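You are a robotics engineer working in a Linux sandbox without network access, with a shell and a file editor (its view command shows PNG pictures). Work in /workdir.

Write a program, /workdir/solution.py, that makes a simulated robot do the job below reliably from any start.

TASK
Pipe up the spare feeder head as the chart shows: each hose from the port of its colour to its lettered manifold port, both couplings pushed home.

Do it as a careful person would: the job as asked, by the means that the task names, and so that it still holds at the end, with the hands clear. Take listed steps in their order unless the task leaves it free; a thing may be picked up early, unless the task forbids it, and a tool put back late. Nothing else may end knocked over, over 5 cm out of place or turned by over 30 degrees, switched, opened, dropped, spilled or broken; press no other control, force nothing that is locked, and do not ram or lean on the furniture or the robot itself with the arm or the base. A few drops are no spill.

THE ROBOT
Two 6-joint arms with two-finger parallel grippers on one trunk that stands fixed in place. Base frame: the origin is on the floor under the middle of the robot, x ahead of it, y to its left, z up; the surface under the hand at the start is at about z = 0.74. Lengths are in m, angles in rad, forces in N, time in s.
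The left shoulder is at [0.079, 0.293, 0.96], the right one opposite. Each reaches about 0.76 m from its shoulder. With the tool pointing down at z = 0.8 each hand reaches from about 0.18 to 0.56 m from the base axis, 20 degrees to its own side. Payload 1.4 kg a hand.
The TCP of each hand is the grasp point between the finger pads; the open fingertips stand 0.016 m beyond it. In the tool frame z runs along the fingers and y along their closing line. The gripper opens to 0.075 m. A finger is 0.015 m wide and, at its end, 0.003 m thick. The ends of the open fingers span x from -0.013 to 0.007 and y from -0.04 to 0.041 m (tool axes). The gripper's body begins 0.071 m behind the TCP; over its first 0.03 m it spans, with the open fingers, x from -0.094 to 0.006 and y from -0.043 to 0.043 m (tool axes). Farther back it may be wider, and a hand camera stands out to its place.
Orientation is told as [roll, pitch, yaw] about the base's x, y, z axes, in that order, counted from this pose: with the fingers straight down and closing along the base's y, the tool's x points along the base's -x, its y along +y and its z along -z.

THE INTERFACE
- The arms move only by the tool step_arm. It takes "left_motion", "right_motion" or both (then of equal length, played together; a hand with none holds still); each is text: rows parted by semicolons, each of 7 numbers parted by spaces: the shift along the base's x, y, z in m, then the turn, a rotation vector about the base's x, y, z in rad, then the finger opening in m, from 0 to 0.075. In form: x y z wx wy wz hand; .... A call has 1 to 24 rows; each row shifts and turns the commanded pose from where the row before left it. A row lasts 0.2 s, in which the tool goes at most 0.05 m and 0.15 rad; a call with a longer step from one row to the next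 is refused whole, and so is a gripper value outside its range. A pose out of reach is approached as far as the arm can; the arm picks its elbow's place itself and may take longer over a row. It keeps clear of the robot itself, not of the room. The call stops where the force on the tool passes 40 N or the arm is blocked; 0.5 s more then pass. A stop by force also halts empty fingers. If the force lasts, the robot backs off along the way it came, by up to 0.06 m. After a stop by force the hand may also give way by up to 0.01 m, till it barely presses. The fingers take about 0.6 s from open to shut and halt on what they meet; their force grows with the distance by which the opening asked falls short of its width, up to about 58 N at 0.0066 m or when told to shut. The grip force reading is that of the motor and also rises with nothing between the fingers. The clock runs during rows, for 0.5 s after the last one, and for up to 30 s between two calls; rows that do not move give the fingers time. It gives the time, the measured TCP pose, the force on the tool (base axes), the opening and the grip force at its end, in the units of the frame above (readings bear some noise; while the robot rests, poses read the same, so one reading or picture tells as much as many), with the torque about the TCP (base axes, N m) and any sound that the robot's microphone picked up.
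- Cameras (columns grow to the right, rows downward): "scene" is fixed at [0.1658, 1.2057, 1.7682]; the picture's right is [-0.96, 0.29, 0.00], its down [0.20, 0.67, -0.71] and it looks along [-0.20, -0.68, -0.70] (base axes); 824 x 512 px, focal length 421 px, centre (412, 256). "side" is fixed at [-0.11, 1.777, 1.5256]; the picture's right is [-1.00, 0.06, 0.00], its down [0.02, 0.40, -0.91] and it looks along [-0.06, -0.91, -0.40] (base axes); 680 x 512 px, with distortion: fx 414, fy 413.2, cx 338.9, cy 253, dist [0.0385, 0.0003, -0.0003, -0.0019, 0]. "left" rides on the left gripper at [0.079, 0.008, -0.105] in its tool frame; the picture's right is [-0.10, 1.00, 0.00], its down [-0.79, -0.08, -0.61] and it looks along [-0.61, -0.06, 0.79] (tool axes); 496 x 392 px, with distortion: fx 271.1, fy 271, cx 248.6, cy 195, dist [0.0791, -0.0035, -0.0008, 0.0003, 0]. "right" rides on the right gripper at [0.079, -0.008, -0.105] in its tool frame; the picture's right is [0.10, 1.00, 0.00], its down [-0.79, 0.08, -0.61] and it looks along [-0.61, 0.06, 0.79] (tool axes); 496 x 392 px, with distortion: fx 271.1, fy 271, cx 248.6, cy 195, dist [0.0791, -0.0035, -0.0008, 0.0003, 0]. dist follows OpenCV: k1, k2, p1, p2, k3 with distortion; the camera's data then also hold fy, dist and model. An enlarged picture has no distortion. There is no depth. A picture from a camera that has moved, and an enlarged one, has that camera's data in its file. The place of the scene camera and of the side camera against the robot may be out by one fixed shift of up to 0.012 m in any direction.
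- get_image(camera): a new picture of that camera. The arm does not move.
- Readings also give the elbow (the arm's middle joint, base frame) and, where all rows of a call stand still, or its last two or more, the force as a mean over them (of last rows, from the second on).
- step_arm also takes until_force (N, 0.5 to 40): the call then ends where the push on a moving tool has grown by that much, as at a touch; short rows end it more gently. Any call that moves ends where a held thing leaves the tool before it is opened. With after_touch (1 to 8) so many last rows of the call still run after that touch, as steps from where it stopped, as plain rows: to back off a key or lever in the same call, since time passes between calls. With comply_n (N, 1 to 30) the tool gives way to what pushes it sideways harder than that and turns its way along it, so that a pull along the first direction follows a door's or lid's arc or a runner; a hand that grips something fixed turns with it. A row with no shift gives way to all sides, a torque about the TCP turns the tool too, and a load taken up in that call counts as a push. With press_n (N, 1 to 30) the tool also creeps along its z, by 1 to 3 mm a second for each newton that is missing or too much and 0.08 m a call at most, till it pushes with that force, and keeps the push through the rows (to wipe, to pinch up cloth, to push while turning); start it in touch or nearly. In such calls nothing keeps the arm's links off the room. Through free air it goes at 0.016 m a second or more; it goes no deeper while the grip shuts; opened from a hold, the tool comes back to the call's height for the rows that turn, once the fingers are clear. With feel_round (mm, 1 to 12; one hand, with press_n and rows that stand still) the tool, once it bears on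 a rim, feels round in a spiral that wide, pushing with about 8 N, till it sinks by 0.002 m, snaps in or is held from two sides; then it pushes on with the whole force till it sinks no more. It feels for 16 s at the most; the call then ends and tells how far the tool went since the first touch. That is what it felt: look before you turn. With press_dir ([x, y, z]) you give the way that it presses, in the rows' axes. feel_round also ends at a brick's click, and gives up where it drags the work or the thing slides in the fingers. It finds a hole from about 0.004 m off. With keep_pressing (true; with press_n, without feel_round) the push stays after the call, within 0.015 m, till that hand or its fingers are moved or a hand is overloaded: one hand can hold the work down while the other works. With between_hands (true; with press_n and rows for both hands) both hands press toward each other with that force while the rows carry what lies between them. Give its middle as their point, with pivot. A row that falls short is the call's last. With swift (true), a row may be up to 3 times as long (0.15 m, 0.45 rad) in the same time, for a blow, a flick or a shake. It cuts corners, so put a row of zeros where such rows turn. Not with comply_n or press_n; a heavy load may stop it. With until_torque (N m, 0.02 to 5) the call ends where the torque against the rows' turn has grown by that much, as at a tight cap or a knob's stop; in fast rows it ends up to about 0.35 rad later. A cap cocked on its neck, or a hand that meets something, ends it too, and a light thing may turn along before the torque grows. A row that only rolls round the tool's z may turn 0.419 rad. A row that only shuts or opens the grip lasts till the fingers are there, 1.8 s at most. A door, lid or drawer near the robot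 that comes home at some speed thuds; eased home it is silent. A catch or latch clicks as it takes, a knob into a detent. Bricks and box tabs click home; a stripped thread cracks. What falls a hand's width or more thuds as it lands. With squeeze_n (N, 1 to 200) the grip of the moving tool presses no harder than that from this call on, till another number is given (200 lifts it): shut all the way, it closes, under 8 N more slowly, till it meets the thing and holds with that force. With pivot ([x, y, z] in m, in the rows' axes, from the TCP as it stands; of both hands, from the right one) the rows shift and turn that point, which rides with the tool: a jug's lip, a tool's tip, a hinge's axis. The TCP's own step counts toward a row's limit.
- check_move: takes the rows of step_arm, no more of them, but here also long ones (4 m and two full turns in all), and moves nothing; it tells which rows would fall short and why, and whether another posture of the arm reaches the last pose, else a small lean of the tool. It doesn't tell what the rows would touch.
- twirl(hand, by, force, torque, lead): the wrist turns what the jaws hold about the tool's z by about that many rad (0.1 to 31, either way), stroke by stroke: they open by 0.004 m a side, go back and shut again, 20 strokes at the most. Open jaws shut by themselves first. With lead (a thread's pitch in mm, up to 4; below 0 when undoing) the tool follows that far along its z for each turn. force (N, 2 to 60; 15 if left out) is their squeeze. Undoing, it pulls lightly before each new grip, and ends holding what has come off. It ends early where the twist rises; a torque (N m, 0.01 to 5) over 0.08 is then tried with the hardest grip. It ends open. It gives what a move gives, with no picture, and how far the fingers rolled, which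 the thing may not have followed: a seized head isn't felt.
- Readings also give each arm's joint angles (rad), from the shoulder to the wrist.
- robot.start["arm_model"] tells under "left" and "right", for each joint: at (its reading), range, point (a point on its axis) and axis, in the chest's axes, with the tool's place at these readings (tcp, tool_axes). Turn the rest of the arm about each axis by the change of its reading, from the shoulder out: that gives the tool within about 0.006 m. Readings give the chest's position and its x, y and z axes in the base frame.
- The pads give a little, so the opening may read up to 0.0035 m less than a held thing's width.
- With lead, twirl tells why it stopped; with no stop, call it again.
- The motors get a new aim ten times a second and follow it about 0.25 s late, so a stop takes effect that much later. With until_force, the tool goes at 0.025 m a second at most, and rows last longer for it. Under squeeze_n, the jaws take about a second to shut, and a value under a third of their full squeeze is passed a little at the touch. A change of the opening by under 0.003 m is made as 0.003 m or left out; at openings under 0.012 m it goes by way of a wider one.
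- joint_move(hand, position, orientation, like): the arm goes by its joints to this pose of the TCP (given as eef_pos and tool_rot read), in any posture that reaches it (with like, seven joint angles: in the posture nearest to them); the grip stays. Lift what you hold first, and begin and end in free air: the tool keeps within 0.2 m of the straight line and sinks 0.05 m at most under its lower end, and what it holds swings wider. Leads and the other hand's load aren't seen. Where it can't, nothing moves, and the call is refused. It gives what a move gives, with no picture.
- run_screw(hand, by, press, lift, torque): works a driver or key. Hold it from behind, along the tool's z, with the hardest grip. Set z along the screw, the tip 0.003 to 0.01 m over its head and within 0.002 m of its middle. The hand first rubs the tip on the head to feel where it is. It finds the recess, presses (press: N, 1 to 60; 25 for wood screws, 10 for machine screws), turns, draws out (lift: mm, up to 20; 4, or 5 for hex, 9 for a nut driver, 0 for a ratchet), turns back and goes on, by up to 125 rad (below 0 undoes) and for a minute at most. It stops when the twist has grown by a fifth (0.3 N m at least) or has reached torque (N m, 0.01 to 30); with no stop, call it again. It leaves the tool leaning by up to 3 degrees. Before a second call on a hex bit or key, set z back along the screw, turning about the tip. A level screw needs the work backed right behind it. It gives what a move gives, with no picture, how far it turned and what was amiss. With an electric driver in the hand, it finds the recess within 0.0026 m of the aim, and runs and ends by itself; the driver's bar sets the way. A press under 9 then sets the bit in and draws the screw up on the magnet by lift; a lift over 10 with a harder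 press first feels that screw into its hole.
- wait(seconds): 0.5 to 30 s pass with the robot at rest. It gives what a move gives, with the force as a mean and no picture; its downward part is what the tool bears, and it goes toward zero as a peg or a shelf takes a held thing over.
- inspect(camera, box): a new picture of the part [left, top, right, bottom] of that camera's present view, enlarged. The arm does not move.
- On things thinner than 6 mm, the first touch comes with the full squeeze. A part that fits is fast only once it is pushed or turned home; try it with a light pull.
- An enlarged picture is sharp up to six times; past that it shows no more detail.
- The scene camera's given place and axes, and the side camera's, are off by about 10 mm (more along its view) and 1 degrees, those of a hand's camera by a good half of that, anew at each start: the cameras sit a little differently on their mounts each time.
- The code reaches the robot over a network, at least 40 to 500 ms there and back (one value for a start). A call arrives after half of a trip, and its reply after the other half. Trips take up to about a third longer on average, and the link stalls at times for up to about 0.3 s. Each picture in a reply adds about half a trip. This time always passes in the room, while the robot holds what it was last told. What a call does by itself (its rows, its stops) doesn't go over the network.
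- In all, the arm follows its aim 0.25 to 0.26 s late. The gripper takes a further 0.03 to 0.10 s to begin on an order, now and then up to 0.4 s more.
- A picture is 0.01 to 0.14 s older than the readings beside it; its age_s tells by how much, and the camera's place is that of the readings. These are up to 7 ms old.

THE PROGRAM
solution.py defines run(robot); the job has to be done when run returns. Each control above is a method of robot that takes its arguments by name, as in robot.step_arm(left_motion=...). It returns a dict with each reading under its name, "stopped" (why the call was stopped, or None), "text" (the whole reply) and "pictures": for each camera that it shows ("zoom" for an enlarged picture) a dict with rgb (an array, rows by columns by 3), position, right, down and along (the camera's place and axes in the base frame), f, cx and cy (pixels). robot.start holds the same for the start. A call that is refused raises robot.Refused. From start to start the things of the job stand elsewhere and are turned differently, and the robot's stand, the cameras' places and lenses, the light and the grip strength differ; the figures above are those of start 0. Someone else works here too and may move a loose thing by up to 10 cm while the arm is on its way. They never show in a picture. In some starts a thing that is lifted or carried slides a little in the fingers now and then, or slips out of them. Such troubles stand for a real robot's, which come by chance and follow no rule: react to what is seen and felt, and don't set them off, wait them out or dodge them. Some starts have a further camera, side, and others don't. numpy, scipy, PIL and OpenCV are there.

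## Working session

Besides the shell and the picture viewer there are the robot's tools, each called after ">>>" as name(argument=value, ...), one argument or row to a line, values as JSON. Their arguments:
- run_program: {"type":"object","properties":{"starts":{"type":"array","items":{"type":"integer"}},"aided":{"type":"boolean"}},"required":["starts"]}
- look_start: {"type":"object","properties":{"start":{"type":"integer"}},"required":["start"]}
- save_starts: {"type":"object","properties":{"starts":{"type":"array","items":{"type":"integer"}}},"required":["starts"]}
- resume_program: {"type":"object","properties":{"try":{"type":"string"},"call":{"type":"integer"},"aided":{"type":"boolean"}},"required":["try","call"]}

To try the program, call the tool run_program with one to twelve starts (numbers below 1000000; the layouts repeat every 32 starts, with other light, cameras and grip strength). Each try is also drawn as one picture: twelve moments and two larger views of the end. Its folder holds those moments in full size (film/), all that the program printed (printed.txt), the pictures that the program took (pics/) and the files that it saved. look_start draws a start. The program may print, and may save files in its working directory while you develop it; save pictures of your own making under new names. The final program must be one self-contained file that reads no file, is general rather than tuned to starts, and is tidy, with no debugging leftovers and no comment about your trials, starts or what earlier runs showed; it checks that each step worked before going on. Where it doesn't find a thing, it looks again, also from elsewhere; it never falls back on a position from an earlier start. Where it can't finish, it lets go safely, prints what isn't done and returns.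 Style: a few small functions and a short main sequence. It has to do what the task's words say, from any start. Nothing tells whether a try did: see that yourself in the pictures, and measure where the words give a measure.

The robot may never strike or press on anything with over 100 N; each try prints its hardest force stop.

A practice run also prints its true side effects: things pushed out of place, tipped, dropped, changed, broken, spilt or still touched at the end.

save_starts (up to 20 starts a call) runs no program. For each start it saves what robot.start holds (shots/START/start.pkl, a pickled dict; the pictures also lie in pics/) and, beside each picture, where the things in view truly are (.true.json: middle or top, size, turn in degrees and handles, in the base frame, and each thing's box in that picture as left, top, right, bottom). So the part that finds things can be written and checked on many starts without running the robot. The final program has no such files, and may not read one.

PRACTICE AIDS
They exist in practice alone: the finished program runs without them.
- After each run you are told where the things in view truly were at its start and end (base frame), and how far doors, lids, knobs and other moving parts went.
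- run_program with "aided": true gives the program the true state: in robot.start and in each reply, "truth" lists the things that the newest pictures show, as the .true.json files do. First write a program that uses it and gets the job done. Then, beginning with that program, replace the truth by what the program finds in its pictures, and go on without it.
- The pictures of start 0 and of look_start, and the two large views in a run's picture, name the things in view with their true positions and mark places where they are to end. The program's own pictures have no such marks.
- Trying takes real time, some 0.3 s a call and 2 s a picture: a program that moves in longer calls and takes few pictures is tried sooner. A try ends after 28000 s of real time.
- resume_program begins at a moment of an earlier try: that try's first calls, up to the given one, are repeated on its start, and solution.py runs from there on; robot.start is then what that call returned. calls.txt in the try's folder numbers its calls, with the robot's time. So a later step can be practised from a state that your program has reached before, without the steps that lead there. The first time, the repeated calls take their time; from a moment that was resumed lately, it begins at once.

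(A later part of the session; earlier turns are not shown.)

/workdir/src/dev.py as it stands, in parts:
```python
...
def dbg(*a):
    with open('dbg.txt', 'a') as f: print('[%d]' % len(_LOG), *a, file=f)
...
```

```bash
cd /workdir && grep -v -e cand -e " push " -e sighting -e eased runs/027_start5/dbg.txt | cut -c1-210
```

```text
[49] chart {'red': array([141.0962,  68.    ]), 'yellow': array([188.9038,  72.    ]), 'green': array([327.0952,  83.    ]), 'blue': array([235.9091,  75.    ])} False
[51] find red left [0.461  0.4885 0.746 ] L c0.11 s0.025 [0.511 0.458] h-15 z[ 0.5 -0.2] side+1 PLUG (0.562 0.500 8 h-18 t90) (0.544 0.443 8 h-18 t90)
[53] close L c0.02 s0.025 [0.51  0.461] h-16 z[0.5 0. ] side+1 PLUG
[56] down [ 0.2  1.1  1.1 -0.   0.1  0.1] [-1.2 -1.3  2.7] True
[57] picked 0.016 (0.562 0.500 8 h-18 t90) (0.544 0.446 9 h-15 t90)
[57] spread 0.5 [0.3808 0.1809]
[63] sight fit 0.70 ring 0.76 hold [ 1.9  0.2 -0.9 -0.  -0.4  0. ] port [ 0.  -0.8  2.1]
[65] at 7 [-3.4 -1.2  0.3] (0.452 0.032 0.779 h0 t91)
[81] find red left [0.3537 0.168  0.7478] L c0.03 s0.025 [0.356 0.162] h40 z[0.5 0. ] side-1 PLUG (0.378 0.162 8 h39 t90) (0.467 0.033 40 h0 t91)
[83] close L c0.02 s0.025 [0.359 0.161] h44 z[ 0.5 -0. ] side-1 PLUG
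[86] down [-1.   1.4  2.1  0.1  0.1 -0.4] [ 0.8 -1.2  2.1] True
[87] picked 0.016 (0.379 0.162 9 h41 t90) (0.467 0.033 40 h0 t91)
[90] sight fit 0.68 ring 0.78 hold [ 6.5  0.2 -1.2  0.1 -0.9  0.6] port [-0.   0.6 -0.3]
[92] at 2 [-4.2 -0.9 -0. ] (0.453 0.263 0.778 h0 t90)
[100] sight fit 0.70 ring 0.69 hold [ 6.5  0.1 -1.1  0.2 -1.   0.6] port [-0.   0.8 -0.3]
[102] at 2 [-3.  -0.6  2.5] (0.454 0.263 0.781 h0 t91)
[110] sight fit 0.70 ring 0.74 hold [ 6.5  0.2 -0.8  0.2 -1.1  0.2] port [-0.   0.5 -0.5]
[112] at 2 [-4.   0.2  0.2] (0.453 0.262 0.778 h0 t91)
[127] find blue left [0.6335 0.205  0.746 ] L c1.22 s0.288 [0.614 0.315] h63 z[0. 0.] side-1  (0.666 0.109 8 h-98 t90) (0.606 0.117 8 h-98 t90)
[129] close L c1.25 s0.288 [0.62  0.312] h83 z[ 0.3 -0.2] side-1 
[133] down [ 0.6  0.4  3.  -0.1 -0.2 -0.1] [-2.8 -0.2  0.7] True
[134] picked 0.0052 (0.668 0.118 8 h-100 t90) (0.613 0.117 8 h-103 t90)
[134] spot [np.float64(0.46), np.float64(0.41), np.float64(-45.0), np.float64(0.55)]
[137] set down 0.0052 None (0.515 0.468 10 h-69 t81) (0.485 0.451 10 h-64 t81)
[142] find blue left [0.46   0.5699 0.7433] L c1.01 s0.252 [0.413 0.568] h-64 z[0.3 0. ] side+1  (0.508 0.463 10 h-75 t82) (0.485 0.453 10 h-64 t81)
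[144] close L c1.56 s0.252 [0.409 0.566] h-59 z[0.3 0. ] side+1 
[147] down [-1.4 -0.4  2.4 -0.  -0.   0.2] [ 0.1 -0.9  2.1] True
[148] picked 0.0052 (0.522 0.468 10 h-66 t82) (0.498 0.462 10 h-54 t82)
[148] spot [np.float64(0.36), np.float64(0.31), np.float64(75.0), np.float64(0.69)]
[152] set down 0.0052 None (0.542 0.484 8 h1 t90) (0.329 0.267 11 h-89 t79)
[157] find blue left [0.36   0.4699 0.7433] L c0.02 s0.025 [0.334 0.293] h-83 z[ 0.5 -0. ] side+1 PLUG (0.532 0.401 8 h-25 t90) (0.354 0.270 8 h-83 t90)
[159] close L c0.02 s0.025 [0.334 0.29 ] h-80 z[ 0.5 -0. ] side+1 PLUG
[162] down [ 0.1 -0.1  1.8 -0.2 -0.1 -0.1] [-0.1 -0.2  2.6] True
[163] picked 0.016 (0.532 0.401 8 h-25 t90) (0.353 0.270 9 h-80 t89)
[163] spread 1.0 [0.357  0.1303]
[169] sight fit 0.70 ring 0.84 hold [ 4.2  0.2 -0.5  0.5 -1.1  0. ] port [ 0.  -1.4  3.3]
[171] at 9 [-4.  -0.3  1.4] (0.452 -0.057 0.780 h0 t91)
[186] find blue left [0.3331 0.1121 0.7478] L c0.31 s0.025 [0.332 0.152] h60 z[0.5 0. ] side-1 PLUG (0.351 0.155 9 h57 t86) (0.467 -0.057 40 h-1 t90)
[188] close L c0.02 s0.025 [0.333 0.153] h60 z[0.5 0. ] side-1 PLUG
[191] down [ 1.   0.6  2.8  0.2 -0.3 -0.1] [ 0.5 -0.9  3.8] True
[192] picked 0.0162 (0.351 0.156 9 h60 t86) (0.467 -0.057 40 h-1 t90)
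[195] sight fit 0.63 ring 0.72 hold [ 6.8  0.4 -1.9  0.2 -4.7 -1.1] port [-0.  0.  0.]
[197] at 4 [-2.1 -0.7  2.2] (0.454 0.172 0.780 h0 t91)
[210] find green left [0.3785 0.5005 0.746 ] L c0.02 s0.025 [0.415 0.426] h-22 z[0.5 0. ] side+1 PLUG (0.473 0.532 8 h0 t90) (0.448 0.412 8 h-24 t90)
[212] close L c0.02 s0.025 [0.416 0.427] h-20 z[0.5 0. ] side+1 PLUG
[215] down [ 0.2  0.7  1.1 -0.1 -0.1  0.4] [-2.3 -0.6  1.9] True
[216] picked 0.016 (0.473 0.532 8 h0 t90) (0.449 0.413 9 h-22 t90)
[216] spread 0.25 [0.3948 0.1162]
[222] sight fit 0.67 ring 0.79 hold [ 3.4  0.2 -0.3 -0.  -0.6  0.5] port [ 0.  -1.1  2.5]
[224] at 8 [-3.7 -0.9  1.6] (0.451 -0.014 0.780 h0 t91)
[238] find green left [0.3665 0.1063 0.7478] L c1.74 s0.072 [0.351 0.134] h31 z[ 0.3 -0. ] side-1  (0.418 0.151 9 h24 t89) (0.467 -0.012 40 h0 t90)
[240] close L c2.42 s0.072 [0.352 0.133] h31 z[ 0.3 -0. ] side-1 
[243] down [-0.9  0.1  2.3  0.   0.  -0.2] [0.1 0.2 1.6] True
[244] picked 0.0052 (0.414 0.157 9 h31 t90) (0.467 -0.012 40 h0 t90)
[245] set down 0.0052 None (0.421 0.133 22 h21 t88) (0.467 -0.012 40 h0 t90)
[249] find green left [0.3948 0.1162 0.7478] L c0.46 s0.025 [0.401 0.141] h30 z[0.5 0.2] side-1 PLUG (0.423 0.137 9 h28 t87) (0.467 -0.012 40 h0 t90)
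[251] close L c0.32 s0.025 [0.4   0.139] h28 z[0.5 0.2] side-1 PLUG
[254] down [-0.3 -0.2  4.5  0.3  0.1 -0.2] [-1.5 -0.1  1.4] True
[255] picked 0.0166 (0.423 0.137 9 h27 t87) (0.467 -0.012 40 h0 t90)
[258] sight fit 0.53 ring 0.79 hold [ 3.6 -0.2  2.   2.3 -3.4 -0.6] port [ 0.  -0.6  1. ]
[260] at 6 [-2.8 -1.5  1.8] (0.453 0.081 0.780 h-1 t90)
[275] find white right [ 0.524  -0.1925  0.746 ] L c1.25 s0.270 [ 0.379 -0.22 ] h-101 z[0.5 0.2] side+1  (0.575 -0.153 8 h17 t90) (0.594 -0.212 9 h14 t88)
[279] close L c1.25 s0.270 [ 0.386 -0.221] h-106 z[0.5 0.2] side+1 
[282] down [ 0.6 -1.4  9.8  0.1  0.1 -0.2] [-1.7  1.5  0.3] True
[283] picked 0.0052 (0.577 -0.152 8 h17 t90) (0.596 -0.212 9 h16 t89)
[283] spot [np.float64(0.38), np.float64(0.31), np.float64(45.0), np.float64(0.3)]
[288] set down 0.0052 None (0.396 0.578 8 h65 t90) (0.457 0.532 8 h59 t90)
[292] find white left [0.385  0.4699 0.7433] L c0.02 s0.025 [0.429 0.532] h60 z[0.5 0. ] side+1 PLUG (0.396 0.578 8 h64 t90) (0.457 0.532 8 h59 t90)
[294] close L c0.02 s0.025 [0.431 0.534] h60 z[ 0.5 -0. ] side+1 PLUG
[297] down [ 0.   1.   1.7  0.2 -0.   0.1] [-1.3 -0.9  1.8] True
[298] picked 0.0158 (0.396 0.578 8 h64 t90) (0.458 0.532 9 h59 t90)
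[298] spread 1.0 [0.3526 0.3153]
[304] sight fit 0.62 ring 0.76 hold [ 6.9 -0.1 -1.   0.2 -0.5 -0.2] port [ 0.  -0.1  0.9]
[306] at 5 [-2.1  1.6  0.5] (0.454 0.129 0.779 h0 t91)
[320] find white left [0.3288 0.2971 0.7478] L c0.02 s0.025 [0.343 0.292] h50 z[0.5 0. ] side-1 PLUG (0.367 0.294 9 h49 t90) (0.467 0.128 40 h-1 t90)
[322] close None
[324] find white left [0.3429 0.2918 0.748 ] L c0.82 s0.025 [0.342 0.292] h48 z[0.5 0. ] side-1 PLUG (0.367 0.294 9 h49 t90) (0.467 0.128 40 h-1 t90)
[326] close L c0.02 s0.025 [0.346 0.292] h52 z[0.5 0. ] side-1 PLUG
[329] down [-2.7  1.2  1.7  0.4  0.3 -0.1] [1.8 0.  1.3] True
[330] picked 0.0164 (0.366 0.294 9 h51 t91) (0.467 0.128 40 h-1 t90)
[333] sight fit 0.53 ring 0.86 hold [ 5.5 -0.5 -1.3  2.5  0.1 -0.3] port [ 0.  -0.1 -0.5]
[335] at 1 [-2.7  0.7  0.9] (0.454 0.313 0.779 h0 t90)
[351] find yellow right [ 0.6155 -0.1685  0.746 ] R c2.51 s0.072 [ 0.585 -0.147] h26 z[0.3 0. ] side-1  (0.645 -0.132 8 h27 t90) (0.676 -0.183 8 h28 t90)
[353] close R c2.51 s0.072 [ 0.585 -0.146] h26 z[0.3 0. ] side-1 
[356] down [-2.1  0.2  0.3  0.1  0.5  0.1] [-0.3  0.3  1.3] True
[357] picked 0.005 (0.645 -0.131 9 h26 t91) (0.676 -0.183 8 h28 t90)
[357] spot [np.float64(0.41), np.float64(0.31), np.float64(-15.0), np.float64(0.2)]
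[361] set down 0.0052 None (0.524 -0.160 13 h-14 t87) (0.528 -0.180 8 h0 t90)
[365] find yellow right [ 0.41   -0.1501  0.7433] L c1.02 s0.072 [ 0.447 -0.133] h-11 z[ 0.5 -0. ] side-1  (0.525 -0.159 8 h-14 t90) (0.528 -0.180 8 h0 t90)
[369] close L c1.02 s0.072 [ 0.447 -0.133] h-11 z[ 0.5 -0. ] side-1 
[372] down [ 1.3  0.8  6.4 -0.1 -0.2  0.3] [ 1.3 -1.4  3.2] True
[373] picked 0.0049 (0.525 -0.158 9 h-14 t90) (0.528 -0.180 8 h0 t90)
[373] spot [np.float64(0.38), np.float64(0.34), np.float64(0.0), np.float64(0.17)]
[378] set down 0.0049 None (0.524 0.506 10 h-5 t85) (0.519 0.531 9 h28 t92)
[382] find yellow left [0.385  0.4949 0.7433] L c1.05 s0.234 [0.295 0.491] h72 z[0.3 0. ] side-1  (0.524 0.506 10 h-4 t84) (0.519 0.532 9 h28 t91)
[384] close L c1.01 s0.234 [0.298 0.49 ] h77 z[0.3 0. ] side-1 
[387] down [-0.3 -0.9  2.4  0.1 -0.1 -0. ] [1.7 0.3 2.5] True
[388] picked 0.0054 (0.517 0.508 10 h-8 t85) (0.520 0.535 9 h28 t91)
[388] spot [np.float64(0.38), np.float64(0.36), np.float64(-45.0), np.float64(0.39)]
[392] set down 0.0052 None (0.546 0.576 8 h-6 t90) (0.493 0.464 8 h-28 t90)
[396] find yellow left [0.385  0.5199 0.7433] L c0.04 s0.025 [0.462 0.479] h-29 z[ 0.5 -0. ] side+1 PLUG (0.543 0.575 8 h-8 t90) (0.494 0.464 8 h-28 t90)
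[398] close L c0.02 s0.025 [0.463 0.481] h-28 z[0.5 0. ] side+1 PLUG
[401] down [-0.9 -0.5  1.4 -0.2  0.   0.3] [-0.3 -0.1  3. ] True
[402] picked 0.0158 (0.543 0.575 8 h-8 t90) (0.494 0.464 9 h-28 t90)
[402] spread 0.5 [0.3764 0.3658]
[408] sight fit 0.66 ring 0.73 hold [ 5.4 -0.1 -0.9 -0.1 -0.9  0.1] port [-0.   0.6  0.1]
[410] at 3 [-1.7  1.1  0.9] (0.455 0.218 0.779 h0 t91)
[425] find yellow left [0.3493 0.353  0.7478] L c0.02 s0.025 [0.346 0.386] h53 z[0.5 0. ] side-1 PLUG (0.373 0.387 9 h50 t90) (0.467 0.218 40 h-1 t91)
[427] close L c0.02 s0.025 [0.349 0.388] h50 z[0.5 0. ] side-1 PLUG
[430] down [ 1.1  0.7  1.6  0.4 -0.1  0.2] [ 0.  -1.4  1.8] True
[431] picked 0.0162 (0.373 0.387 9 h50 t90) (0.467 0.218 40 h-1 t91)
[434] sight fit 0.64 ring 0.84 hold [ 8.4 -0.  -1.1  2.8 -0.6 -0.5] port [-0.   0.4 -0.8]
[436] at 0 [-3.1  0.1  1.9] (0.453 0.358 0.780 h0 t91)
[450] gap yellow 0 fit 0.30 gap -2.9 (0.467 0.358 0.780 h0 t91)
[451] gap white 1 fit 0.50 gap 1.0 (0.467 0.313 0.780 h1 t90)
[452] gap red 2 fit 0.46 gap -0.2 (0.467 0.263 0.780 h1 t91)
[454] gap yellow 3 fit 0.46 gap -3.8 (0.467 0.218 0.780 h-1 t91)
[455] gap blue 4 fit 0.49 gap 1.7 (0.465 0.172 0.780 h2 t90)
[456] gap white 5 fit 0.62 gap 0.0 (0.467 0.128 0.780 h-1 t90)
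[457] gap green 6 fit 0.68 gap -0.2 (0.467 0.083 0.780 h-1 t90)
[459] gap red 7 fit 0.27 gap -12.0 (0.467 0.033 0.780 h-1 t91)
[460] gap green 8 fit 0.35 gap -12.3 (0.467 -0.012 0.780 h0 t90)
[461] gap blue 9 fit 0.31 gap -12.0 (0.467 -0.057 0.780 h-1 t91)
[462] real 1483 cpu 58
```

```bash
cd /workdir && for s in 0 14 8 5 19 2; do tail -1 runs/027_start$s/dbg.txt; stat -c '%w %y' runs/027_start$s/dbg.txt; done; grep -v -e cand -e " push " -e sighting -e eased -e " down \[" -e "\] at " runs/027_start14/dbg.txt | cut -c1-190 | sed -n '1,200p'
```

```text
[1139] real 7339 cpu 149
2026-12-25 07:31:25.146395472 +0000 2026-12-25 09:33:28.350066595 +0000
[729] real 3072 cpu 93
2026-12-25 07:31:26.366395418 +0000 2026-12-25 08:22:23.946258105 +0000
[743] real 2705 cpu 113
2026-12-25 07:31:49.558394376 +0000 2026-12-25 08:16:43.102273412 +0000
[462] real 1483 cpu 58
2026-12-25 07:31:24.750395490 +0000 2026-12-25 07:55:54.282329495 +0000
[1139] real 5244 cpu 171
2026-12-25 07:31:26.374395417 +0000 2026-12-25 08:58:34.726160618 +0000
[674] real 2471 cpu 103
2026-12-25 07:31:52.870394227 +0000 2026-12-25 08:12:51.902283795 +0000
[49] chart {'red': array([140., 177.]), 'yellow': array([186.8113, 177.    ]), 'green': array([322.4103, 175.    ]), 'blue': array([232.9091, 176.    ])} False
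[51] find red left [0.38   0.3385 0.746 ] L c0.02 s0.025 [0.395 0.305] h-9 z[0.5 0. ] side+1 PLUG (0.423 0.363 8 h-10 t90) (0.412 0.304 8 h-10 t90)
[53] close L c0.02 s0.025 [0.396 0.305] h-10 z[0.5 0. ] side+1 PLUG
[57] picked 0.016 (0.423 0.363 8 h-10 t90) (0.412 0.303 9 h-11 t90)
[57] spread 0.5 [0.3897 0.1716]
[63] sight fit 0.71 ring 0.73 hold [ 4.7  0.3 -2.   0.3 -0.6  0.2] port [-0.   0.3  0.5]
[79] find red left [0.3625 0.159  0.748 ] L c0.02 s0.025 [0.365 0.18 ] h50 z[0.5 0. ] side-1 PLUG (0.378 0.191 8 h48 t90) (0.467 0.033 40 h0 t91)
[81] close L c0.02 s0.025 [0.366 0.182] h48 z[ 0.5 -0. ] side-1 PLUG
[85] picked 0.016 (0.377 0.192 9 h48 t90) (0.467 0.033 40 h0 t91)
[88] sight fit 0.67 ring 0.74 hold [ 4.5  0.2 -1.8  0.5 -0.9 -0. ] port [-0.   0.8 -1.1]
[104] find blue left [0.6275 0.232  0.746 ] L c1.25 s0.054 [0.647 0.21 ] h-86 z[0.5 0.2] side-1  (0.651 0.168 8 h-92 t90) (0.591 0.169 8 h-92 t90)
[106] close L c2.15 s0.054 [0.651 0.21 ] h-91 z[0.5 0.4] side-1 
[110] picked 0.0047 (0.652 0.168 9 h-93 t91) (0.591 0.169 8 h-92 t90)
[110] spot [np.float64(0.46), np.float64(0.34), np.float64(0.0), np.float64(0.58)]
[114] set down 0.0047 None (0.567 0.511 22 h-1 t90) (0.570 0.496 9 h13 t90)
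[118] find blue left [0.46   0.4848 0.7433] L c0.39 s0.025 [0.548 0.497] h15 z[0.5 0. ] side+1 PLUG (0.564 0.537 8 h7 t90) (0.570 0.498 8 h14 t90)
[120] close None
[122] find blue left [0.518  0.5125 0.746 ] L c1.05 s0.025 [0.543 0.539] h8 z[ 0.3 -0. ] side-1  (0.564 0.537 8 h7 t90) (0.570 0.498 8 h14 t90)
[124] close None
[126] find blue left [0.506  0.5065 0.746 ] L c1.15 s0.025 [0.55  0.496] h13 z[0.5 0. ] side+1 PLUG (0.564 0.537 8 h7 t90) (0.570 0.498 8 h14 t90)
[128] close None
[130] find blue left [0.515 0.511 0.746] L c1.21 s0.090 [0.486 0.48 ] h18 z[0.3 0. ] side+1  (0.564 0.537 8 h7 t90) (0.570 0.498 8 h14 t90)
[132] close L c1.21 s0.090 [0.487 0.477] h18 z[0.3 0. ] side+1 
[136] picked 0.0055 (0.564 0.537 8 h7 t90) (0.571 0.495 8 h12 t90)
[136] spot [np.float64(0.38), np.float64(0.31), np.float64(75.0), np.float64(0.58)]
[140] set down 0.0055 None (0.372 0.548 14 h-59 t101) (0.435 0.554 14 h-94 t91)
[144] find blue left [0.385  0.4598 0.7433] L c0.50 s0.025 [0.423 0.548] h82 z[ 0.5 -0. ] side+1 PLUG (0.369 0.555 10 h-59 t92) (0.431 0.560 9 h-99 t87)
[146] close L c0.59 s0.025 [0.423 0.549] h81 z[ 0.5 -0. ] side+1 PLUG
[150] picked 0.016 (0.366 0.552 10 h-55 t92) (0.434 0.560 9 h-99 t87)
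[150] spread 1.0 [0.3654 0.1213]
[156] sight fit 0.70 ring 0.82 hold [ 3.7  0.1  2.3  0.7 -3.1 -0.3] port [ 0.  -0.6  1.5]
[171] find blue left [0.3414 0.1033 0.748 ] L c1.09 s0.054 [ 0.309 -0.086] h58 z[0. 0.] side+1  (0.371 0.089 24 h-104 t93) (0.467 -0.057 40 h-180 t91)
[173] close L c1.01 s0.054 [ 0.306 -0.085] h48 z[0.3 0. ] side+1 
[177] picked 0.0051 (0.370 0.089 24 h-101 t93) (0.467 -0.057 40 h-180 t91)
[178] set down 0.0051 None (0.461 0.211 9 h-124 t88) (0.467 -0.056 40 h175 t90)
[182] find blue left [0.3654 0.1213 0.748 ] L c0.03 s0.025 [0.381 0.103] h66 z[0.5 0. ] side-1 PLUG (0.390 0.116 10 h-117 t82) (0.466 -0.057 40 h178 t90)
[184] close L c0.02 s0.025 [0.38 0.11] h60 z[0.5 0. ] side-1 PLUG
[188] picked 0.016 (0.385 0.119 10 h-122 t81) (0.466 -0.057 40 h178 t90)
[191] sight fit 0.60 ring 0.72 hold [ 6.7  0.  -4.7 -0.  -7.   0.1] port [-0.   1.  -0.6]
[207] find green left [0.4955 0.529  0.746 ] L c0.02 s0.025 [0.519 0.5  ] h19 z[ 0.5 -0. ] side+1 PLUG (0.520 0.564 8 h18 t90) (0.538 0.503 8 h17 t90)
[209] close L c0.02 s0.025 [0.521 0.501] h20 z[ 0.5 -0. ] side+1 PLUG
[213] picked 0.016 (0.520 0.564 8 h18 t90) (0.538 0.503 9 h19 t90)
[213] spread 0.25 [0.4031 0.1068]
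[219] sight fit 0.70 ring 0.80 hold [ 4.2  0.  -2.2 -0.  -0.6  0.4] port [-0.   0.   1.6]
[230] sight fit 0.70 ring 0.66 hold [ 4.2  0.  -2.3 -0.  -0.6  0.3] port [ 0.  -0.1  1.3]
[247] find green left [0.3747 0.0971 0.748 ] L c1.01 s0.054 [0.359 0.124] h35 z[ 0.3 -0. ] side-1  (0.396 0.149 10 h36 t84) (0.467 -0.012 40 h0 t90)
[249] close L c1.01 s0.054 [0.359 0.123] h35 z[ 0.3 -0. ] side-1 
[253] picked 0.0051 (0.398 0.148 9 h34 t87) (0.467 -0.012 40 h0 t90)
[254] set down 0.0051 None (0.391 0.105 26 h23 t108) (0.467 -0.012 40 h0 t90)
[258] find green left [0.4031 0.1068 0.748 ] L c1.43 s0.025 [0.38  0.096] h31 z[ 0.5 -0. ] side-1 PLUG (0.386 0.109 44 h36 t105) (0.467 -0.012 40 h0 t90)
[260] close None
[262] find green left [0.3801 0.096  0.748 ] L c2.12 s0.025 [0.382 0.096] h33 z[ 0.5 -0. ] side-1 PLUG (0.386 0.109 44 h36 t105) (0.467 -0.012 40 h0 t90)
[264] close None
[266] find green left [0.3824 0.0957 0.748 ] L c1.66 s0.054 [0.357 0.081] h38 z[0.3 0. ] side-1  (0.386 0.109 44 h36 t105) (0.467 -0.012 40 h0 t90)
[268] close L c2.74 s0.054 [0.354 0.084] h28 z[ 0.3 -0. ] side-1 
[272] picked 0.0051 (0.400 0.098 28 h27 t97) (0.467 -0.012 40 h0 t90)
[273] set down 0.0051 None (0.391 0.106 24 h19 t100) (0.467 -0.012 40 h0 t90)
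[279] unplugged 0.016 pop None
[279] spot [np.float64(0.44), np.float64(0.34), np.float64(0.0), np.float64(0.27)]
[284] set down 0.016 None (0.484 0.639 8 h46 t90) (0.542 0.452 20 h0 t88)
[288] find green left [0.435  0.4848 0.748 ] L c1.02 s0.054 [0.441 0.604] h48 z[0.5 0. ] side-1  (0.483 0.638 8 h46 t90) (0.543 0.454 8 h-4 t90)
[290] close L c1.02 s0.054 [0.44  0.604] h43 z[0.5 0. ] side-1 
[294] picked 0.0051 (0.483 0.638 8 h45 t90) (0.543 0.454 8 h-4 t90)
[294] spot [np.float64(0.41), np.float64(0.36), np.float64(-15.0), np.float64(0.27)]
[298] set down 0.0051 None (0.532 0.506 29 h-15 t103) (0.536 0.514 8 h8 t90)
[302] find green left [0.41   0.5098 0.7433] L c1.01 s0.072 [0.44  0.499] h16 z[0.3 0. ] side+1  (0.533 0.506 27 h-18 t98) (0.542 0.515 8 h7 t90)
[304] close L c1.01 s0.072 [0.44  0.499] h16 z[0.3 0. ] side+1 
[308] picked 0.0055 (0.533 0.506 27 h-18 t98) (0.543 0.515 8 h9 t90)
[308] spot [np.float64(0.41), np.float64(0.36), np.float64(-15.0), np.float64(0.27)]
[312] set down 0.0055 None (0.569 0.485 8 h-26 t90) (0.544 0.434 10 h-24 t84)
[316] find green left [0.41   0.5098 0.7433] L c0.11 s0.025 [0.524 0.442] h-22 z[ 0.5 -0.2] side+1 PLUG (0.569 0.485 8 h-26 t90) (0.544 0.434 8 h-23 t90)
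[318] close L c0.11 s0.025 [0.527 0.441] h-22 z[ 0.5 -0.2] side+1 PLUG
[322] picked 0.0164 (0.569 0.485 8 h-26 t90) (0.544 0.435 9 h-23 t90)
[322] spread 0.5 [0.3904 0.1266]
[328] sight fit 0.63 ring 0.73 hold [ 3.5  0.3  2.1 -1.9 -0.4 -0.3] port [-0.   0.   1.1]
[345] find green left [0.3631 0.114  0.748 ] L c0.02 s0.025 [0.37  0.157] h40 z[0.5 0. ] side-1 PLUG (0.383 0.165 9 h41 t86) (0.467 -0.012 40 h0 t90)
[347] close L c0.02 s0.025 [0.371 0.157] h42 z[ 0.5 -0. ] side-1 PLUG
[351] picked 0.016 (0.382 0.167 9 h42 t86) (0.467 -0.012 40 h0 t90)
[354] sight fit 0.64 ring 0.77 hold [ 4.2  0.2 -3.3  0.4 -5.1 -0.4] port [-0.   0.6  0.5]
[364] sight fit 0.64 ring 0.48 hold [ 5.3 -0.1 -3.   0.8 -5.3 -0.2] port [ 0.  -0.4  3.3]
[376] sight fit 0.63 ring 0.49 hold [ 5.1 -0.4 -3.6  0.8 -5.2 -0.1] port [-0.   1.9  3.1]
[388] sight fit 0.65 ring 0.51 hold [ 5.  -0.3 -3.4  0.7 -5.2  0.1] port [-0.   1.7  3.4]
[399] sight fit 0.64 ring 0.50 hold [ 5.2 -0.2 -3.7  0.7 -5.2  0.1] port [ 0.  -0.3  3.5]
[411] sight fit 0.65 ring 0.53 hold [ 5.2  0.  -3.8  0.9 -5.2  0.2] port [ 0.  -1.3  3.7]
[422] set down 0.016 None (0.382 0.121 16 h25 t86) (0.467 -0.012 40 h0 t90)
[426] find green left [0.3904 0.1266 0.748 ] L c0.02 s0.025 [0.357 0.129] h53 z[0.5 0. ] side-1 PLUG (0.369 0.140 10 h51 t83) (0.467 -0.012 40 h0 t90)
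[428] close L c0.02 s0.025 [0.357 0.132] h50 z[ 0.5 -0. ] side-1 PLUG
[432] picked 0.0164 (0.368 0.140 10 h49 t84) (0.467 -0.012 40 h0 t90)
[435] sight fit 0.63 ring 0.75 hold [ 6.1 -0.4 -4.3  1.6 -7.3 -0. ] port [-0.   0.9  0.1]
[452] find white right [ 0.8195 -0.5     0.746 ] None (0.673 -0.144 8 h22 t90) (0.695 -0.199 8 h22 t90)
[454] find white right [ 0.6199 -0.1952  0.74  ] R c2.51 s0.270 [ 0.486 -0.239] h-88 z[ 0.3 -0. ] side+1  (0.673 -0.144 8 h22 t90) (0.695 -0.199 8 h22 t90)
[456] close R c2.52 s0.270 [ 0.488 -0.239] h-88 z[ 0.3 -0. ] side+1 
[460] picked 0.0055 (0.671 -0.145 8 h20 t90) (0.690 -0.203 8 h25 t90)
[460] spot [np.float64(0.49), np.float64(0.39), np.float64(15.0), np.float64(0.78)]
[463] set down 0.0055 None (0.525 -0.114 9 h40 t90) (0.570 -0.209 9 h30 t90)
[467] find white right [ 0.485  -0.2352  0.7433] L c2.12 s0.126 [ 0.432 -0.189] h32 z[ 0.3 -0.4] side-1  (0.524 -0.115 8 h40 t90) (0.572 -0.209 8 h29 t90)
[471] close L c2.12 s0.126 [ 0.432 -0.189] h27 z[ 0.3 -0.4] side-1 
[475] bad width 0.0
[481] find white right [ 0.8195 -0.5     0.746 ] None (0.524 -0.118 8 h41 t90) (0.572 -0.209 8 h28 t90)
[483] find white right [ 0.6199 -0.1952  0.74  ] L c2.12 s0.162 [ 0.402 -0.212] h36 z[ 0.3 -0.4] side-1  (0.524 -0.118 8 h41 t90) (0.572 -0.209 8 h28 t90)
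[487] close L c2.12 s0.162 [ 0.403 -0.212] h41 z[ 0.3 -0.4] side-1 
[491] bad width 0.0
[497] find white right [ 0.8195 -0.5     0.746 ] None (0.524 -0.119 8 h41 t90) (0.572 -0.209 8 h28 t90)
[499] find white right [ 0.6199 -0.1952  0.74  ] L c2.15 s0.198 [ 0.377 -0.236] h54 z[ 0.  -0.4] side-1  (0.524 -0.119 8 h41 t90) (0.572 -0.209 8 h28 t90)
[503] close L c2.42 s0.198 [ 0.378 -0.237] h64 z[-0.3 -0.4] side-1 
[508] picked 0.0055 (0.526 -0.118 8 h40 t90) (0.579 -0.207 8 h29 t90)
[508] spot [np.float64(0.41), np.float64(0.36), np.float64(-15.0), np.float64(0.27)]
[513] set down 0.0055 None (0.462 0.415 8 h-53 t90) (0.415 0.374 8 h-51 t90)
[518] find white left [0.41   0.5098 0.7433] L c0.02 s0.025 [0.403 0.383] h-50 z[ 0.5 -0. ] side+1 PLUG (0.462 0.415 8 h-53 t90) (0.415 0.374 8 h-51 t90)
[520] close L c0.02 s0.025 [0.402 0.383] h-46 z[ 0.5 -0. ] side+1 PLUG
[524] picked 0.016 (0.462 0.415 8 h-53 t90) (0.413 0.373 9 h-47 t90)
[524] spread 1.0 [0.3628 0.3062]
[530] sight fit 0.62 ring 0.67 hold [ 5.5  0.  -2.1  0.2 -0.1  0. ] port [-0.   0.8 -0.2]
[547] find white left [0.3388 0.2883 0.748 ] L c0.02 s0.025 [0.332 0.311] h60 z[0.5 0. ] side-1 PLUG (0.343 0.323 8 h60 t90) (0.467 0.128 40 h0 t90)
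[549] close None
[551] find white left [0.3319 0.3105 0.748 ] L c0.82 s0.025 [0.332 0.311] h59 z[0.5 0. ] side-1 PLUG (0.343 0.323 8 h60 t90) (0.467 0.128 40 h0 t90)
[553] close None
[555] find white left [0.3317 0.3106 0.748 ] L c1.01 s0.054 [0.317 0.285] h60 z[ 0.3 -0. ] side-1  (0.343 0.323 8 h60 t90) (0.467 0.128 40 h0 t90)
[557] close L c1.09 s0.054 [0.317 0.285] h50 z[ 0.3 -0. ] side-1 
[561] picked 0.0051 (0.349 0.319 9 h50 t90) (0.467 0.128 40 h0 t90)
[562] set down 0.0051 None (0.358 0.299 16 h37 t86) (0.467 0.128 40 h0 t90)
[566] find white left [0.3628 0.3062 0.748 ] L c0.02 s0.025 [0.348 0.292] h51 z[0.5 0. ] side-1 PLUG (0.361 0.303 8 h54 t90) (0.467 0.128 40 h0 t90)
[568] close None
[572] unplugged 0.016 pop None
[572] spot [np.float64(0.41), np.float64(0.34), np.float64(0.0), np.float64(0.19)]
[576] set down 0.016 None (0.481 0.631 8 h38 t90) (0.519 0.452 15 h-1 t88)
[580] find white left [0.41   0.4848 0.748 ] L c1.01 s0.072 [0.426 0.598] h37 z[0.3 0. ] side+1  (0.481 0.631 8 h38 t90) (0.520 0.451 8 h-5 t90)
[582] close L c1.01 s0.072 [0.427 0.597] h32 z[0.3 0. ] side+1 
[586] picked 0.0051 (0.481 0.630 9 h38 t90) (0.520 0.451 8 h-5 t90)
[586] spot [np.float64(0.41), np.float64(0.34), np.float64(0.0), np.float64(0.2)]
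[590] set down 0.0051 None (0.514 0.452 22 h-180 t98) (0.526 0.495 9 h171 t93)
[594] find white left [0.41   0.4848 0.7433] L c0.02 s0.025 [0.509 0.499] h-10 z[0.5 0. ] side+1 PLUG (0.520 0.448 9 h177 t91) (0.526 0.495 9 h171 t92)
[596] close L c0.02 s0.025 [0.509 0.5  ] h-10 z[0.5 0. ] side+1 PLUG
[600] picked 0.016 (0.520 0.448 9 h177 t90) (0.526 0.496 9 h170 t92)
[600] spread 0.75 [0.3756 0.2864]
[606] sight fit 0.60 ring 0.72 hold [ 6.7 -0.1 -2.5  0.5  0.6  0. ] port [-0.   0.8 -0.1]
[618] sight fit 0.63 ring 0.76 hold [ 6.8  0.1 -2.5  0.5  0.5  0.1] port [-0.   0.7 -0.5]
[635] find white left [0.3498 0.2711 0.748 ] L c0.18 s0.025 [0.329 0.238] h91 z[0.5 0.2] side-1 PLUG (0.333 0.253 10 h-89 t84) (0.467 0.128 40 h-180 t90)
[637] close None
[639] find white left [0.329  0.2383 0.748 ] L c1.01 s0.025 [0.329 0.24 ] h90 z[0.5 0.2] side-1 PLUG (0.333 0.253 10 h-89 t84) (0.467 0.128 40 h-180 t90)
[641] close None
[643] find white left [0.3289 0.2399 0.748 ] L c1.80 s0.025 [0.329 0.24 ] h90 z[0.5 0.2] side-1 PLUG (0.333 0.253 10 h-89 t84) (0.467 0.128 40 h-180 t90)
[645] close None
[647] find white left [0.3289 0.2397 0.748 ] L c2.21 s0.054 [0.33 0.21] h96 z[0. 0.] side-1  (0.333 0.253 10 h-89 t84) (0.467 0.128 40 h-180 t90)
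[649] close L c2.14 s0.054 [0.329 0.21 ] h101 z[0. 0.] side-1 
[653] picked 0.0051 (0.334 0.252 9 h-79 t90) (0.467 0.128 40 h-180 t90)
[654] set down 0.0051 None (0.366 0.280 12 h-149 t90) (0.467 0.128 40 h-180 t90)
[658] find yellow left [ 0.4025 -0.1415  0.746 ] L c0.83 s0.025 [ 0.458 -0.15 ] h20 z[ 0.5 -0.2] side+1 PLUG (0.442 -0.090 8 h23 t90) (0.465 -0.145 8 h23 t90)
[660] close L c0.21 s0.025 [ 0.46 -0.15] h23 z[ 0.5 -0.2] side+1 PLUG
[664] picked 0.0164 (0.442 -0.090 8 h23 t90) (0.466 -0.147 9 h22 t90)
[664] spread 0.5 [0.3871 0.3566]
[671] sight fit 0.59 ring 0.71 hold [ 7.9  0.8  3.3 -1.5  0.2 -0.1] port [-0.   1.  -0.9]
[689] find yellow left [0.3599 0.344  0.748 ] L c0.02 s0.025 [0.337 0.405] h55 z[ 0.5 -0. ] side-1 PLUG (0.350 0.416 8 h55 t90) (0.467 0.217 40 h0 t89)
[691] close L c0.02 s0.025 [0.338 0.408] h59 z[0.5 0. ] side-1 PLUG
[695] picked 0.016 (0.347 0.417 9 h59 t90) (0.467 0.217 40 h0 t89)
[698] sight fit 0.68 ring 0.81 hold [ 5.7  0.2 -2.3 -0.1 -0.3 -0.7] port [-0.   0.1 -0.7]
[717] gap yellow 0 fit 0.31 gap -5.4 (0.467 0.357 0.780 h0 t91)
[718] gap white 1 fit 0.12 gap 0.3 
[719] gap red 2 fit 0.45 gap -3.2 (0.467 0.262 0.780 h2 t91)
[721] gap yellow 3 fit 0.45 gap -3.8 (0.467 0.217 0.780 h0 t90)
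[722] gap blue 4 fit 0.43 gap 0.3 (0.467 0.172 0.779 h-179 t91)
[723] gap white 5 fit 0.67 gap 0.0 (0.467 0.128 0.780 h-180 t90)
[724] gap green 6 fit 0.56 gap 0.1 (0.467 0.083 0.780 h0 t91)
[726] gap red 7 fit 0.27 gap -5.5 (0.467 0.033 0.779 h-1 t92)
[727] gap green 8 fit 0.31 gap -4.6 (0.467 -0.012 0.780 h0 t89)
[728] gap blue 9 fit 0.32 gap -4.4 (0.466 -0.057 0.780 h179 t91)
[729] real 3072 cpu 93
```

```bash
cd /workdir && cat > fl.sh <<'E'
#!/bin/sh
# compact log: fl.sh RUN [lo hi]
grep -v -e cand -e " push " -e sighting -e eased -e " down \[" -e "\] at " -e "\] gap" -e chart -e "\] picked" -e "\] spread" runs/$1/dbg.txt | sed -e 's/np.float64//g' -e 's/ t\(89\|90\|91\))/)/g' -e 's/0\.\([0-9]\)/.\1/g' -e 's/z\[[^]]*\] //' -e 's/side//' -e 's/  */ /g' -e 's/ \(left\|right\) \[[^]]*\]//' -e 's/\[ /[/g' | awk -F'[][]' -v lo=${2:-0} -v hi=${3:-9999} '$2>=lo && $2<=hi' | cut -c1-170
E
chmod +x fl.sh; ./fl.sh 027_start0 0 760 | grep -v "close L"
```

```text
[53] find red L c1.01 s.054 [.577 .413] h-5 -1 (.629 .417 8 h-2) (.628 .357 8 h-2)
[59] spot [(.44), (.31), (3.0), (.43)]
[63] set down .005 None (.519 .535 20 h32) (.563 .471 8 h30)
[67] find red L c.02 s.025 [.541 .457] h28 +1 PLUG (.521 .537 8 h36) (.563 .471 8 h30)
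[79] sight fit .58 ring .81 hold [5. .2 2.8 -1.1 -.5 .1] port [-0. -.7 .7]
[95] find red L c.02 s.025 [.376 .188] h53 -1 PLUG (.393 .203 8 h55) (.467 .032 40 h0)
[104] sight fit .66 ring .76 hold [4.9 .1 -.5 0. -.1 -.6] port [0. 1.3 -1.4]
[119] find blue L c.81 s.025 [.625 .131] h-93 +1 PLUG (.695 .124 8 h-91) (.635 .125 8 h-91)
[131] sight fit .65 ring .83 hold [.5 -.8 3.1 2. -.2 .7] port [-0. -.9 1.8]
[148] find blue L c.02 s.025 [.345 .164] h59 -1 PLUG (.360 .180 10 h57 t83) (.467 -.057 40 h-1)
[157] sight fit .61 ring .75 hold [6.7 -.4 -2.8 2.8 -6. -.1] port [0. .5 -.7]
[173] find green L c.02 s.025 [.425 .529] h-7 +1 PLUG (.452 .591 8 h-5) (.447 .531 8 h-6)
[185] sight fit .66 ring .78 hold [-.6 .1 -0. -.1 -.5 -.6] port [-0. -.9 1.1]
[203] find green None (.403 .154 11 h39 t79) (.467 -.012 40 h0)
[205] find green L c1.35 s.025 [.383 .139] h33 -1 PLUG (.403 .154 11 h39 t79) (.467 -.012 40 h0)
[214] sight fit .61 ring .28 hold [7.3 -.3 -4.3 .5 -8.8 -.8] port [-0. -2.3 .7]
[228] sight fit .60 ring .56 hold [6.1 -.4 -3.4 1.7 -11. -.9] port [0. 2. .5]
[241] sight fit .55 ring .43 hold [8.5 -.1 -4. 2.6 -1.6 -.4] port [-.1 -1.3 2.2]
[251] sight fit .53 ring .44 hold [9.7 -.1 -4.4 1. -11.1 .6] port [-0. -1.4 .6]
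[252] set down .0162 None (.394 .097 16 h18 t80) (.467 -.012 40 h0)
[256] find green L c.81 s.025 [.378 .102] h41 -1 PLUG (.395 .117 19 h39 t87) (.467 -.012 40 h0)
[258] close None
[260] find green L c1.63 s.025 [.379 .103] h40 -1 PLUG (.395 .117 19 h39 t87) (.467 -.012 40 h0)
[262] close None
[264] find green L c2.18 s.072 [.342 .073] h30 -1 (.395 .117 19 h39 t87) (.467 -.012 40 h0)
[271] set down .005 None (.389 .103 15 h19) (.467 -.012 40 h0)
[277] unplugged .016 pop None
[277] spot [(.46), (.34), (.0), (.35)]
[282] set down .016 None (.590 .579 8 h10) (.573 .453 19 h1 t88)
[286] find green L c1.01 s.072 [.467 .561] h-7 -1 (.589 .579 8 h9) (.577 .445 8 h-11)
[292] spot [(.46), (.34), (.0), (.35)]
[296] set down .0053 None (.626 .522 10 h6 t84) (.653 .508 8 h24)
[300] find green L c1.01 s.072 [.558 .512] h9 -1 (.627 .527 8 h8) (.653 .508 8 h24)
[306] spot [(.46), (.34), (.0), (.35)]
[310] set down .0048 None (.576 .513 16 h2 t83) (.605 .462 8 h9)
[314] find green L c1.01 s.025 [.555 .514] h6 -1 (.579 .522 8 h7) (.605 .462 8 h9)
[320] spot [(.46), (.34), (.0), (.36)]
[324] set down .016 None (.575 .511 18 h0) (.590 .379 8 h-16)
[328] find green L c1.01 s.025 [.554 .512] h6 -1 (.577 .517 8 h8) (.590 .379 8 h-16)
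[334] spot [(.46), (.34), (.0), (.36)]
[338] set down .016 None (.573 .510 13 h0) (.590 .379 8 h-16)
[342] find green L c1.01 s.025 [.55 .508] h6 -1 (.575 .512 8 h7) (.589 .379 8 h-16)
[348] spot [(.46), (.34), (.0), (.36)]
[352] set down .016 None (.573 .511 16 h1) (.588 .374 8 h-17)
[356] find green L c1.01 s.025 [.553 .51 ] h8 -1 (.577 .515 8 h9) (.588 .374 8 h-17)
[362] spot [(.46), (.34), (.0), (.35)]
[366] set down .016 None (.572 .511 13 h1) (.592 .379 8 h-14)
[370] find green L c1.01 s.025 [.55 .509] h10 -1 (.575 .515 8 h10) (.592 .379 8 h-14)
[376] spot [(.46), (.34), (.0), (.36)]
[380] set down .016 None (.574 .512 14 h1) (.591 .375 8 h-16)
[384] find green L c1.01 s.025 [.552 .51 ] h6 -1 (.576 .515 8 h8) (.590 .375 8 h-16)
[390] spot [(.46), (.34), (.0), (.35)]
[394] set down .016 None (.573 .509 13 h0) (.585 .379 8 h-17)
[398] find green L c1.01 s.025 [.55 .507] h2 -1 (.574 .511 8 h4) (.585 .379 8 h-17)
[404] spot [(.46), (.34), (.0), (.36)]
[408] set down .016 None (.575 .512 17 h1) (.589 .375 8 h-17)
[412] find green L c1.01 s.025 [.554 .512] h7 -1 (.578 .517 8 h9) (.589 .375 8 h-17)
[418] spot [(.46), (.34), (.0), (.36)]
[422] set down .016 None (.574 .512 15 h1) (.586 .378 8 h-17)
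[427] find white R c2.52 s.025 [.639 -.175] h-19 +1 (.680 -.112 8 h-16) (.663 -.170 8 h-16)
[429] close R c2.52 s.025 [.634 -.173] h-17 +1 
[433] spot [(.38), (.34), (-45.0), (.32)]
[437] set down .016 None (.510 -.106 10 h20 t86) (.454 -.282 19 h-43)
[441] find white L c1.01 s.234 [.304 -.162] h-131 +1 (.510 -.106 10 h20 t86) (.452 -.286 9 h-42)
[449] spot [(.41), (.31), (6.0), (.38)]
[454] set down .005 None (.368 .516 8 h73) (.471 .504 9 h57 t87)
[458] find white L c.62 s.025 [.451 .49 ] h57 +1 PLUG (.363 .519 8 h77) (.467 .505 9 h59)
[470] sight fit .48 ring .75 hold [5.6 -.4 .1 2.6 1.3 -.3] port [0. .3 -.2]
[470] spot [(.44), (.39), (-3.0), (.45)]
[474] set down .0162 None (.586 .552 11 h-6 t81) (.515 .458 20 h-29 t92)
[478] find white L c.02 s.025 [.494 .453] h-39 +1 PLUG (.586 .550 11 h-8 t81) (.514 .449 9 h-37)
[480] close None
[482] find white L c.82 s.025 [.495 .451] h-38 +1 PLUG (.586 .550 11 h-8 t81) (.514 .449 9 h-37)
[494] sight fit .61 ring .76 hold [.2 .1 -1.8 -.2 -1.4 .3] port [0. .4 0. ]
[506] sight fit .63 ring .69 hold [1.1 .1 -2.2 -0. -1.6 .3] port [0. .3 -.2]
[524] find white L c.02 s.025 [.349 .274] h50 -1 PLUG (.367 .289 8 h50) (.467 .128 40 h0)
[526] close None
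[528] find white L c.82 s.025 [.348 .275] h48 -1 PLUG (.367 .289 8 h50) (.467 .128 40 h0)
[530] close None
[532] find white L c1.01 s.054 [.328 .253] h38 -1 (.367 .289 8 h50) (.467 .128 40 h0)
[539] set down .0053 None (.360 .300 15 h40 t84) (.467 .128 40 h0)
[543] find white L c.02 s.025 [.34 .29] h53 -1 PLUG (.358 .305 8 h55) (.467 .128 40 h0)
[545] close None
[549] unplugged .016 pop None
[549] spot [(.41), (.34), (.0), (.36)]
[553] set down .016 None (.495 .583 8 h30) (.522 .452 15 h0)
[557] find white L c.02 s.025 [.474 .573] h31 +1 PLUG (.495 .583 9 h30) (.522 .453 9 h0)
[569] sight fit .52 ring .75 hold [6.3 .2 3.8 -.3 -.1 0. ] port [-0. -.2 -0. ]
[580] sight fit .54 ring .69 hold [8. .2 3.2 -1.7 -.7 -.1] port [0. .4 0. ]
[597] sight fit .59 ring .71 hold [8.3 .6 3.2 -3. -.3 -.2] port [0. 0. -.2]
[609] sight fit .59 ring .72 hold [7.8 .5 3.3 -3. -.2 -.2] port [0. .3 .2]
[620] sight fit .58 ring .70 hold [8. .8 3.2 -3. -.2 -.2] port [-0. -.1 -.1]
[638] sight fit .60 ring .71 hold [7.4 .2 3.4 -2.5 -.7 .1] port [0. 0. -0.]
[647] spot [(.41), (.34), (.0), (.34)]
[651] set down .0158 None (.519 .451 13 h0) (.497 .416 9 h-2)
[655] find white L c.71 s.025 [.474 .413] h0 +1 PLUG (.519 .448 9 h-6) (.497 .416 9 h-2)
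[667] sight fit .43 ring .73 hold [-1. -.1 -5. -.3 -8.4 -1. ] port [0. 0. -.2]
[667] spot [(.41), (.34), (.0), (.34)]
[671] set down .016 None (.485 .625 9 h51) (.521 .452 17 h1)
[675] find white L c1.01 s.072 [.433 .582] h23 +1 (.485 .624 9 h51) (.522 .453 9 h-1)
[681] spot [(.41), (.34), (.0), (.36)]
[685] set down .0053 None (.518 .439 19 h163 t95) (.561 .418 9 h129)
[689] find white L c1.05 s.025 [.504 .425] h-30 +1 PLUG (.525 .422 9 h148) (.559 .421 8 h128)
[701] sight fit .36 ring .49 hold [-5.1 -.5 -4.6 .3 -.3 1.3] port [0. .1 -.2]
[701] spot [(.41), (.34), (.0), (.34)]
[705] set down .0168 None (.524 .452 16 h-180) (.532 .551 9 h-169)
[709] find white None (.528 .453 9 h178) (.532 .551 9 h-169)
[711] find white L c.06 s.025 [.505 .449] h0 +1 PLUG (.528 .453 9 h178) (.532 .551 9 h-169)
[723] sight fit .60 ring .55 hold [5.8 -.3 -.3 -.1 -.9 .1] port [0. .2 -.2]
[734] sight fit .61 ring .51 hold [6.3 -.3 -.3 0. -.7 -.1] port [-0. -.3 -.2]
[747] sight fit .60 ring .47 hold [6.5 -0. -.4 .1 -1. 0. ] port [0. 1. -2.1]
[758] sight fit .60 ring .45 hold [6.6 -0. -.1 .1 -.7 0. ] port [0. 1.6 -2.9]
```

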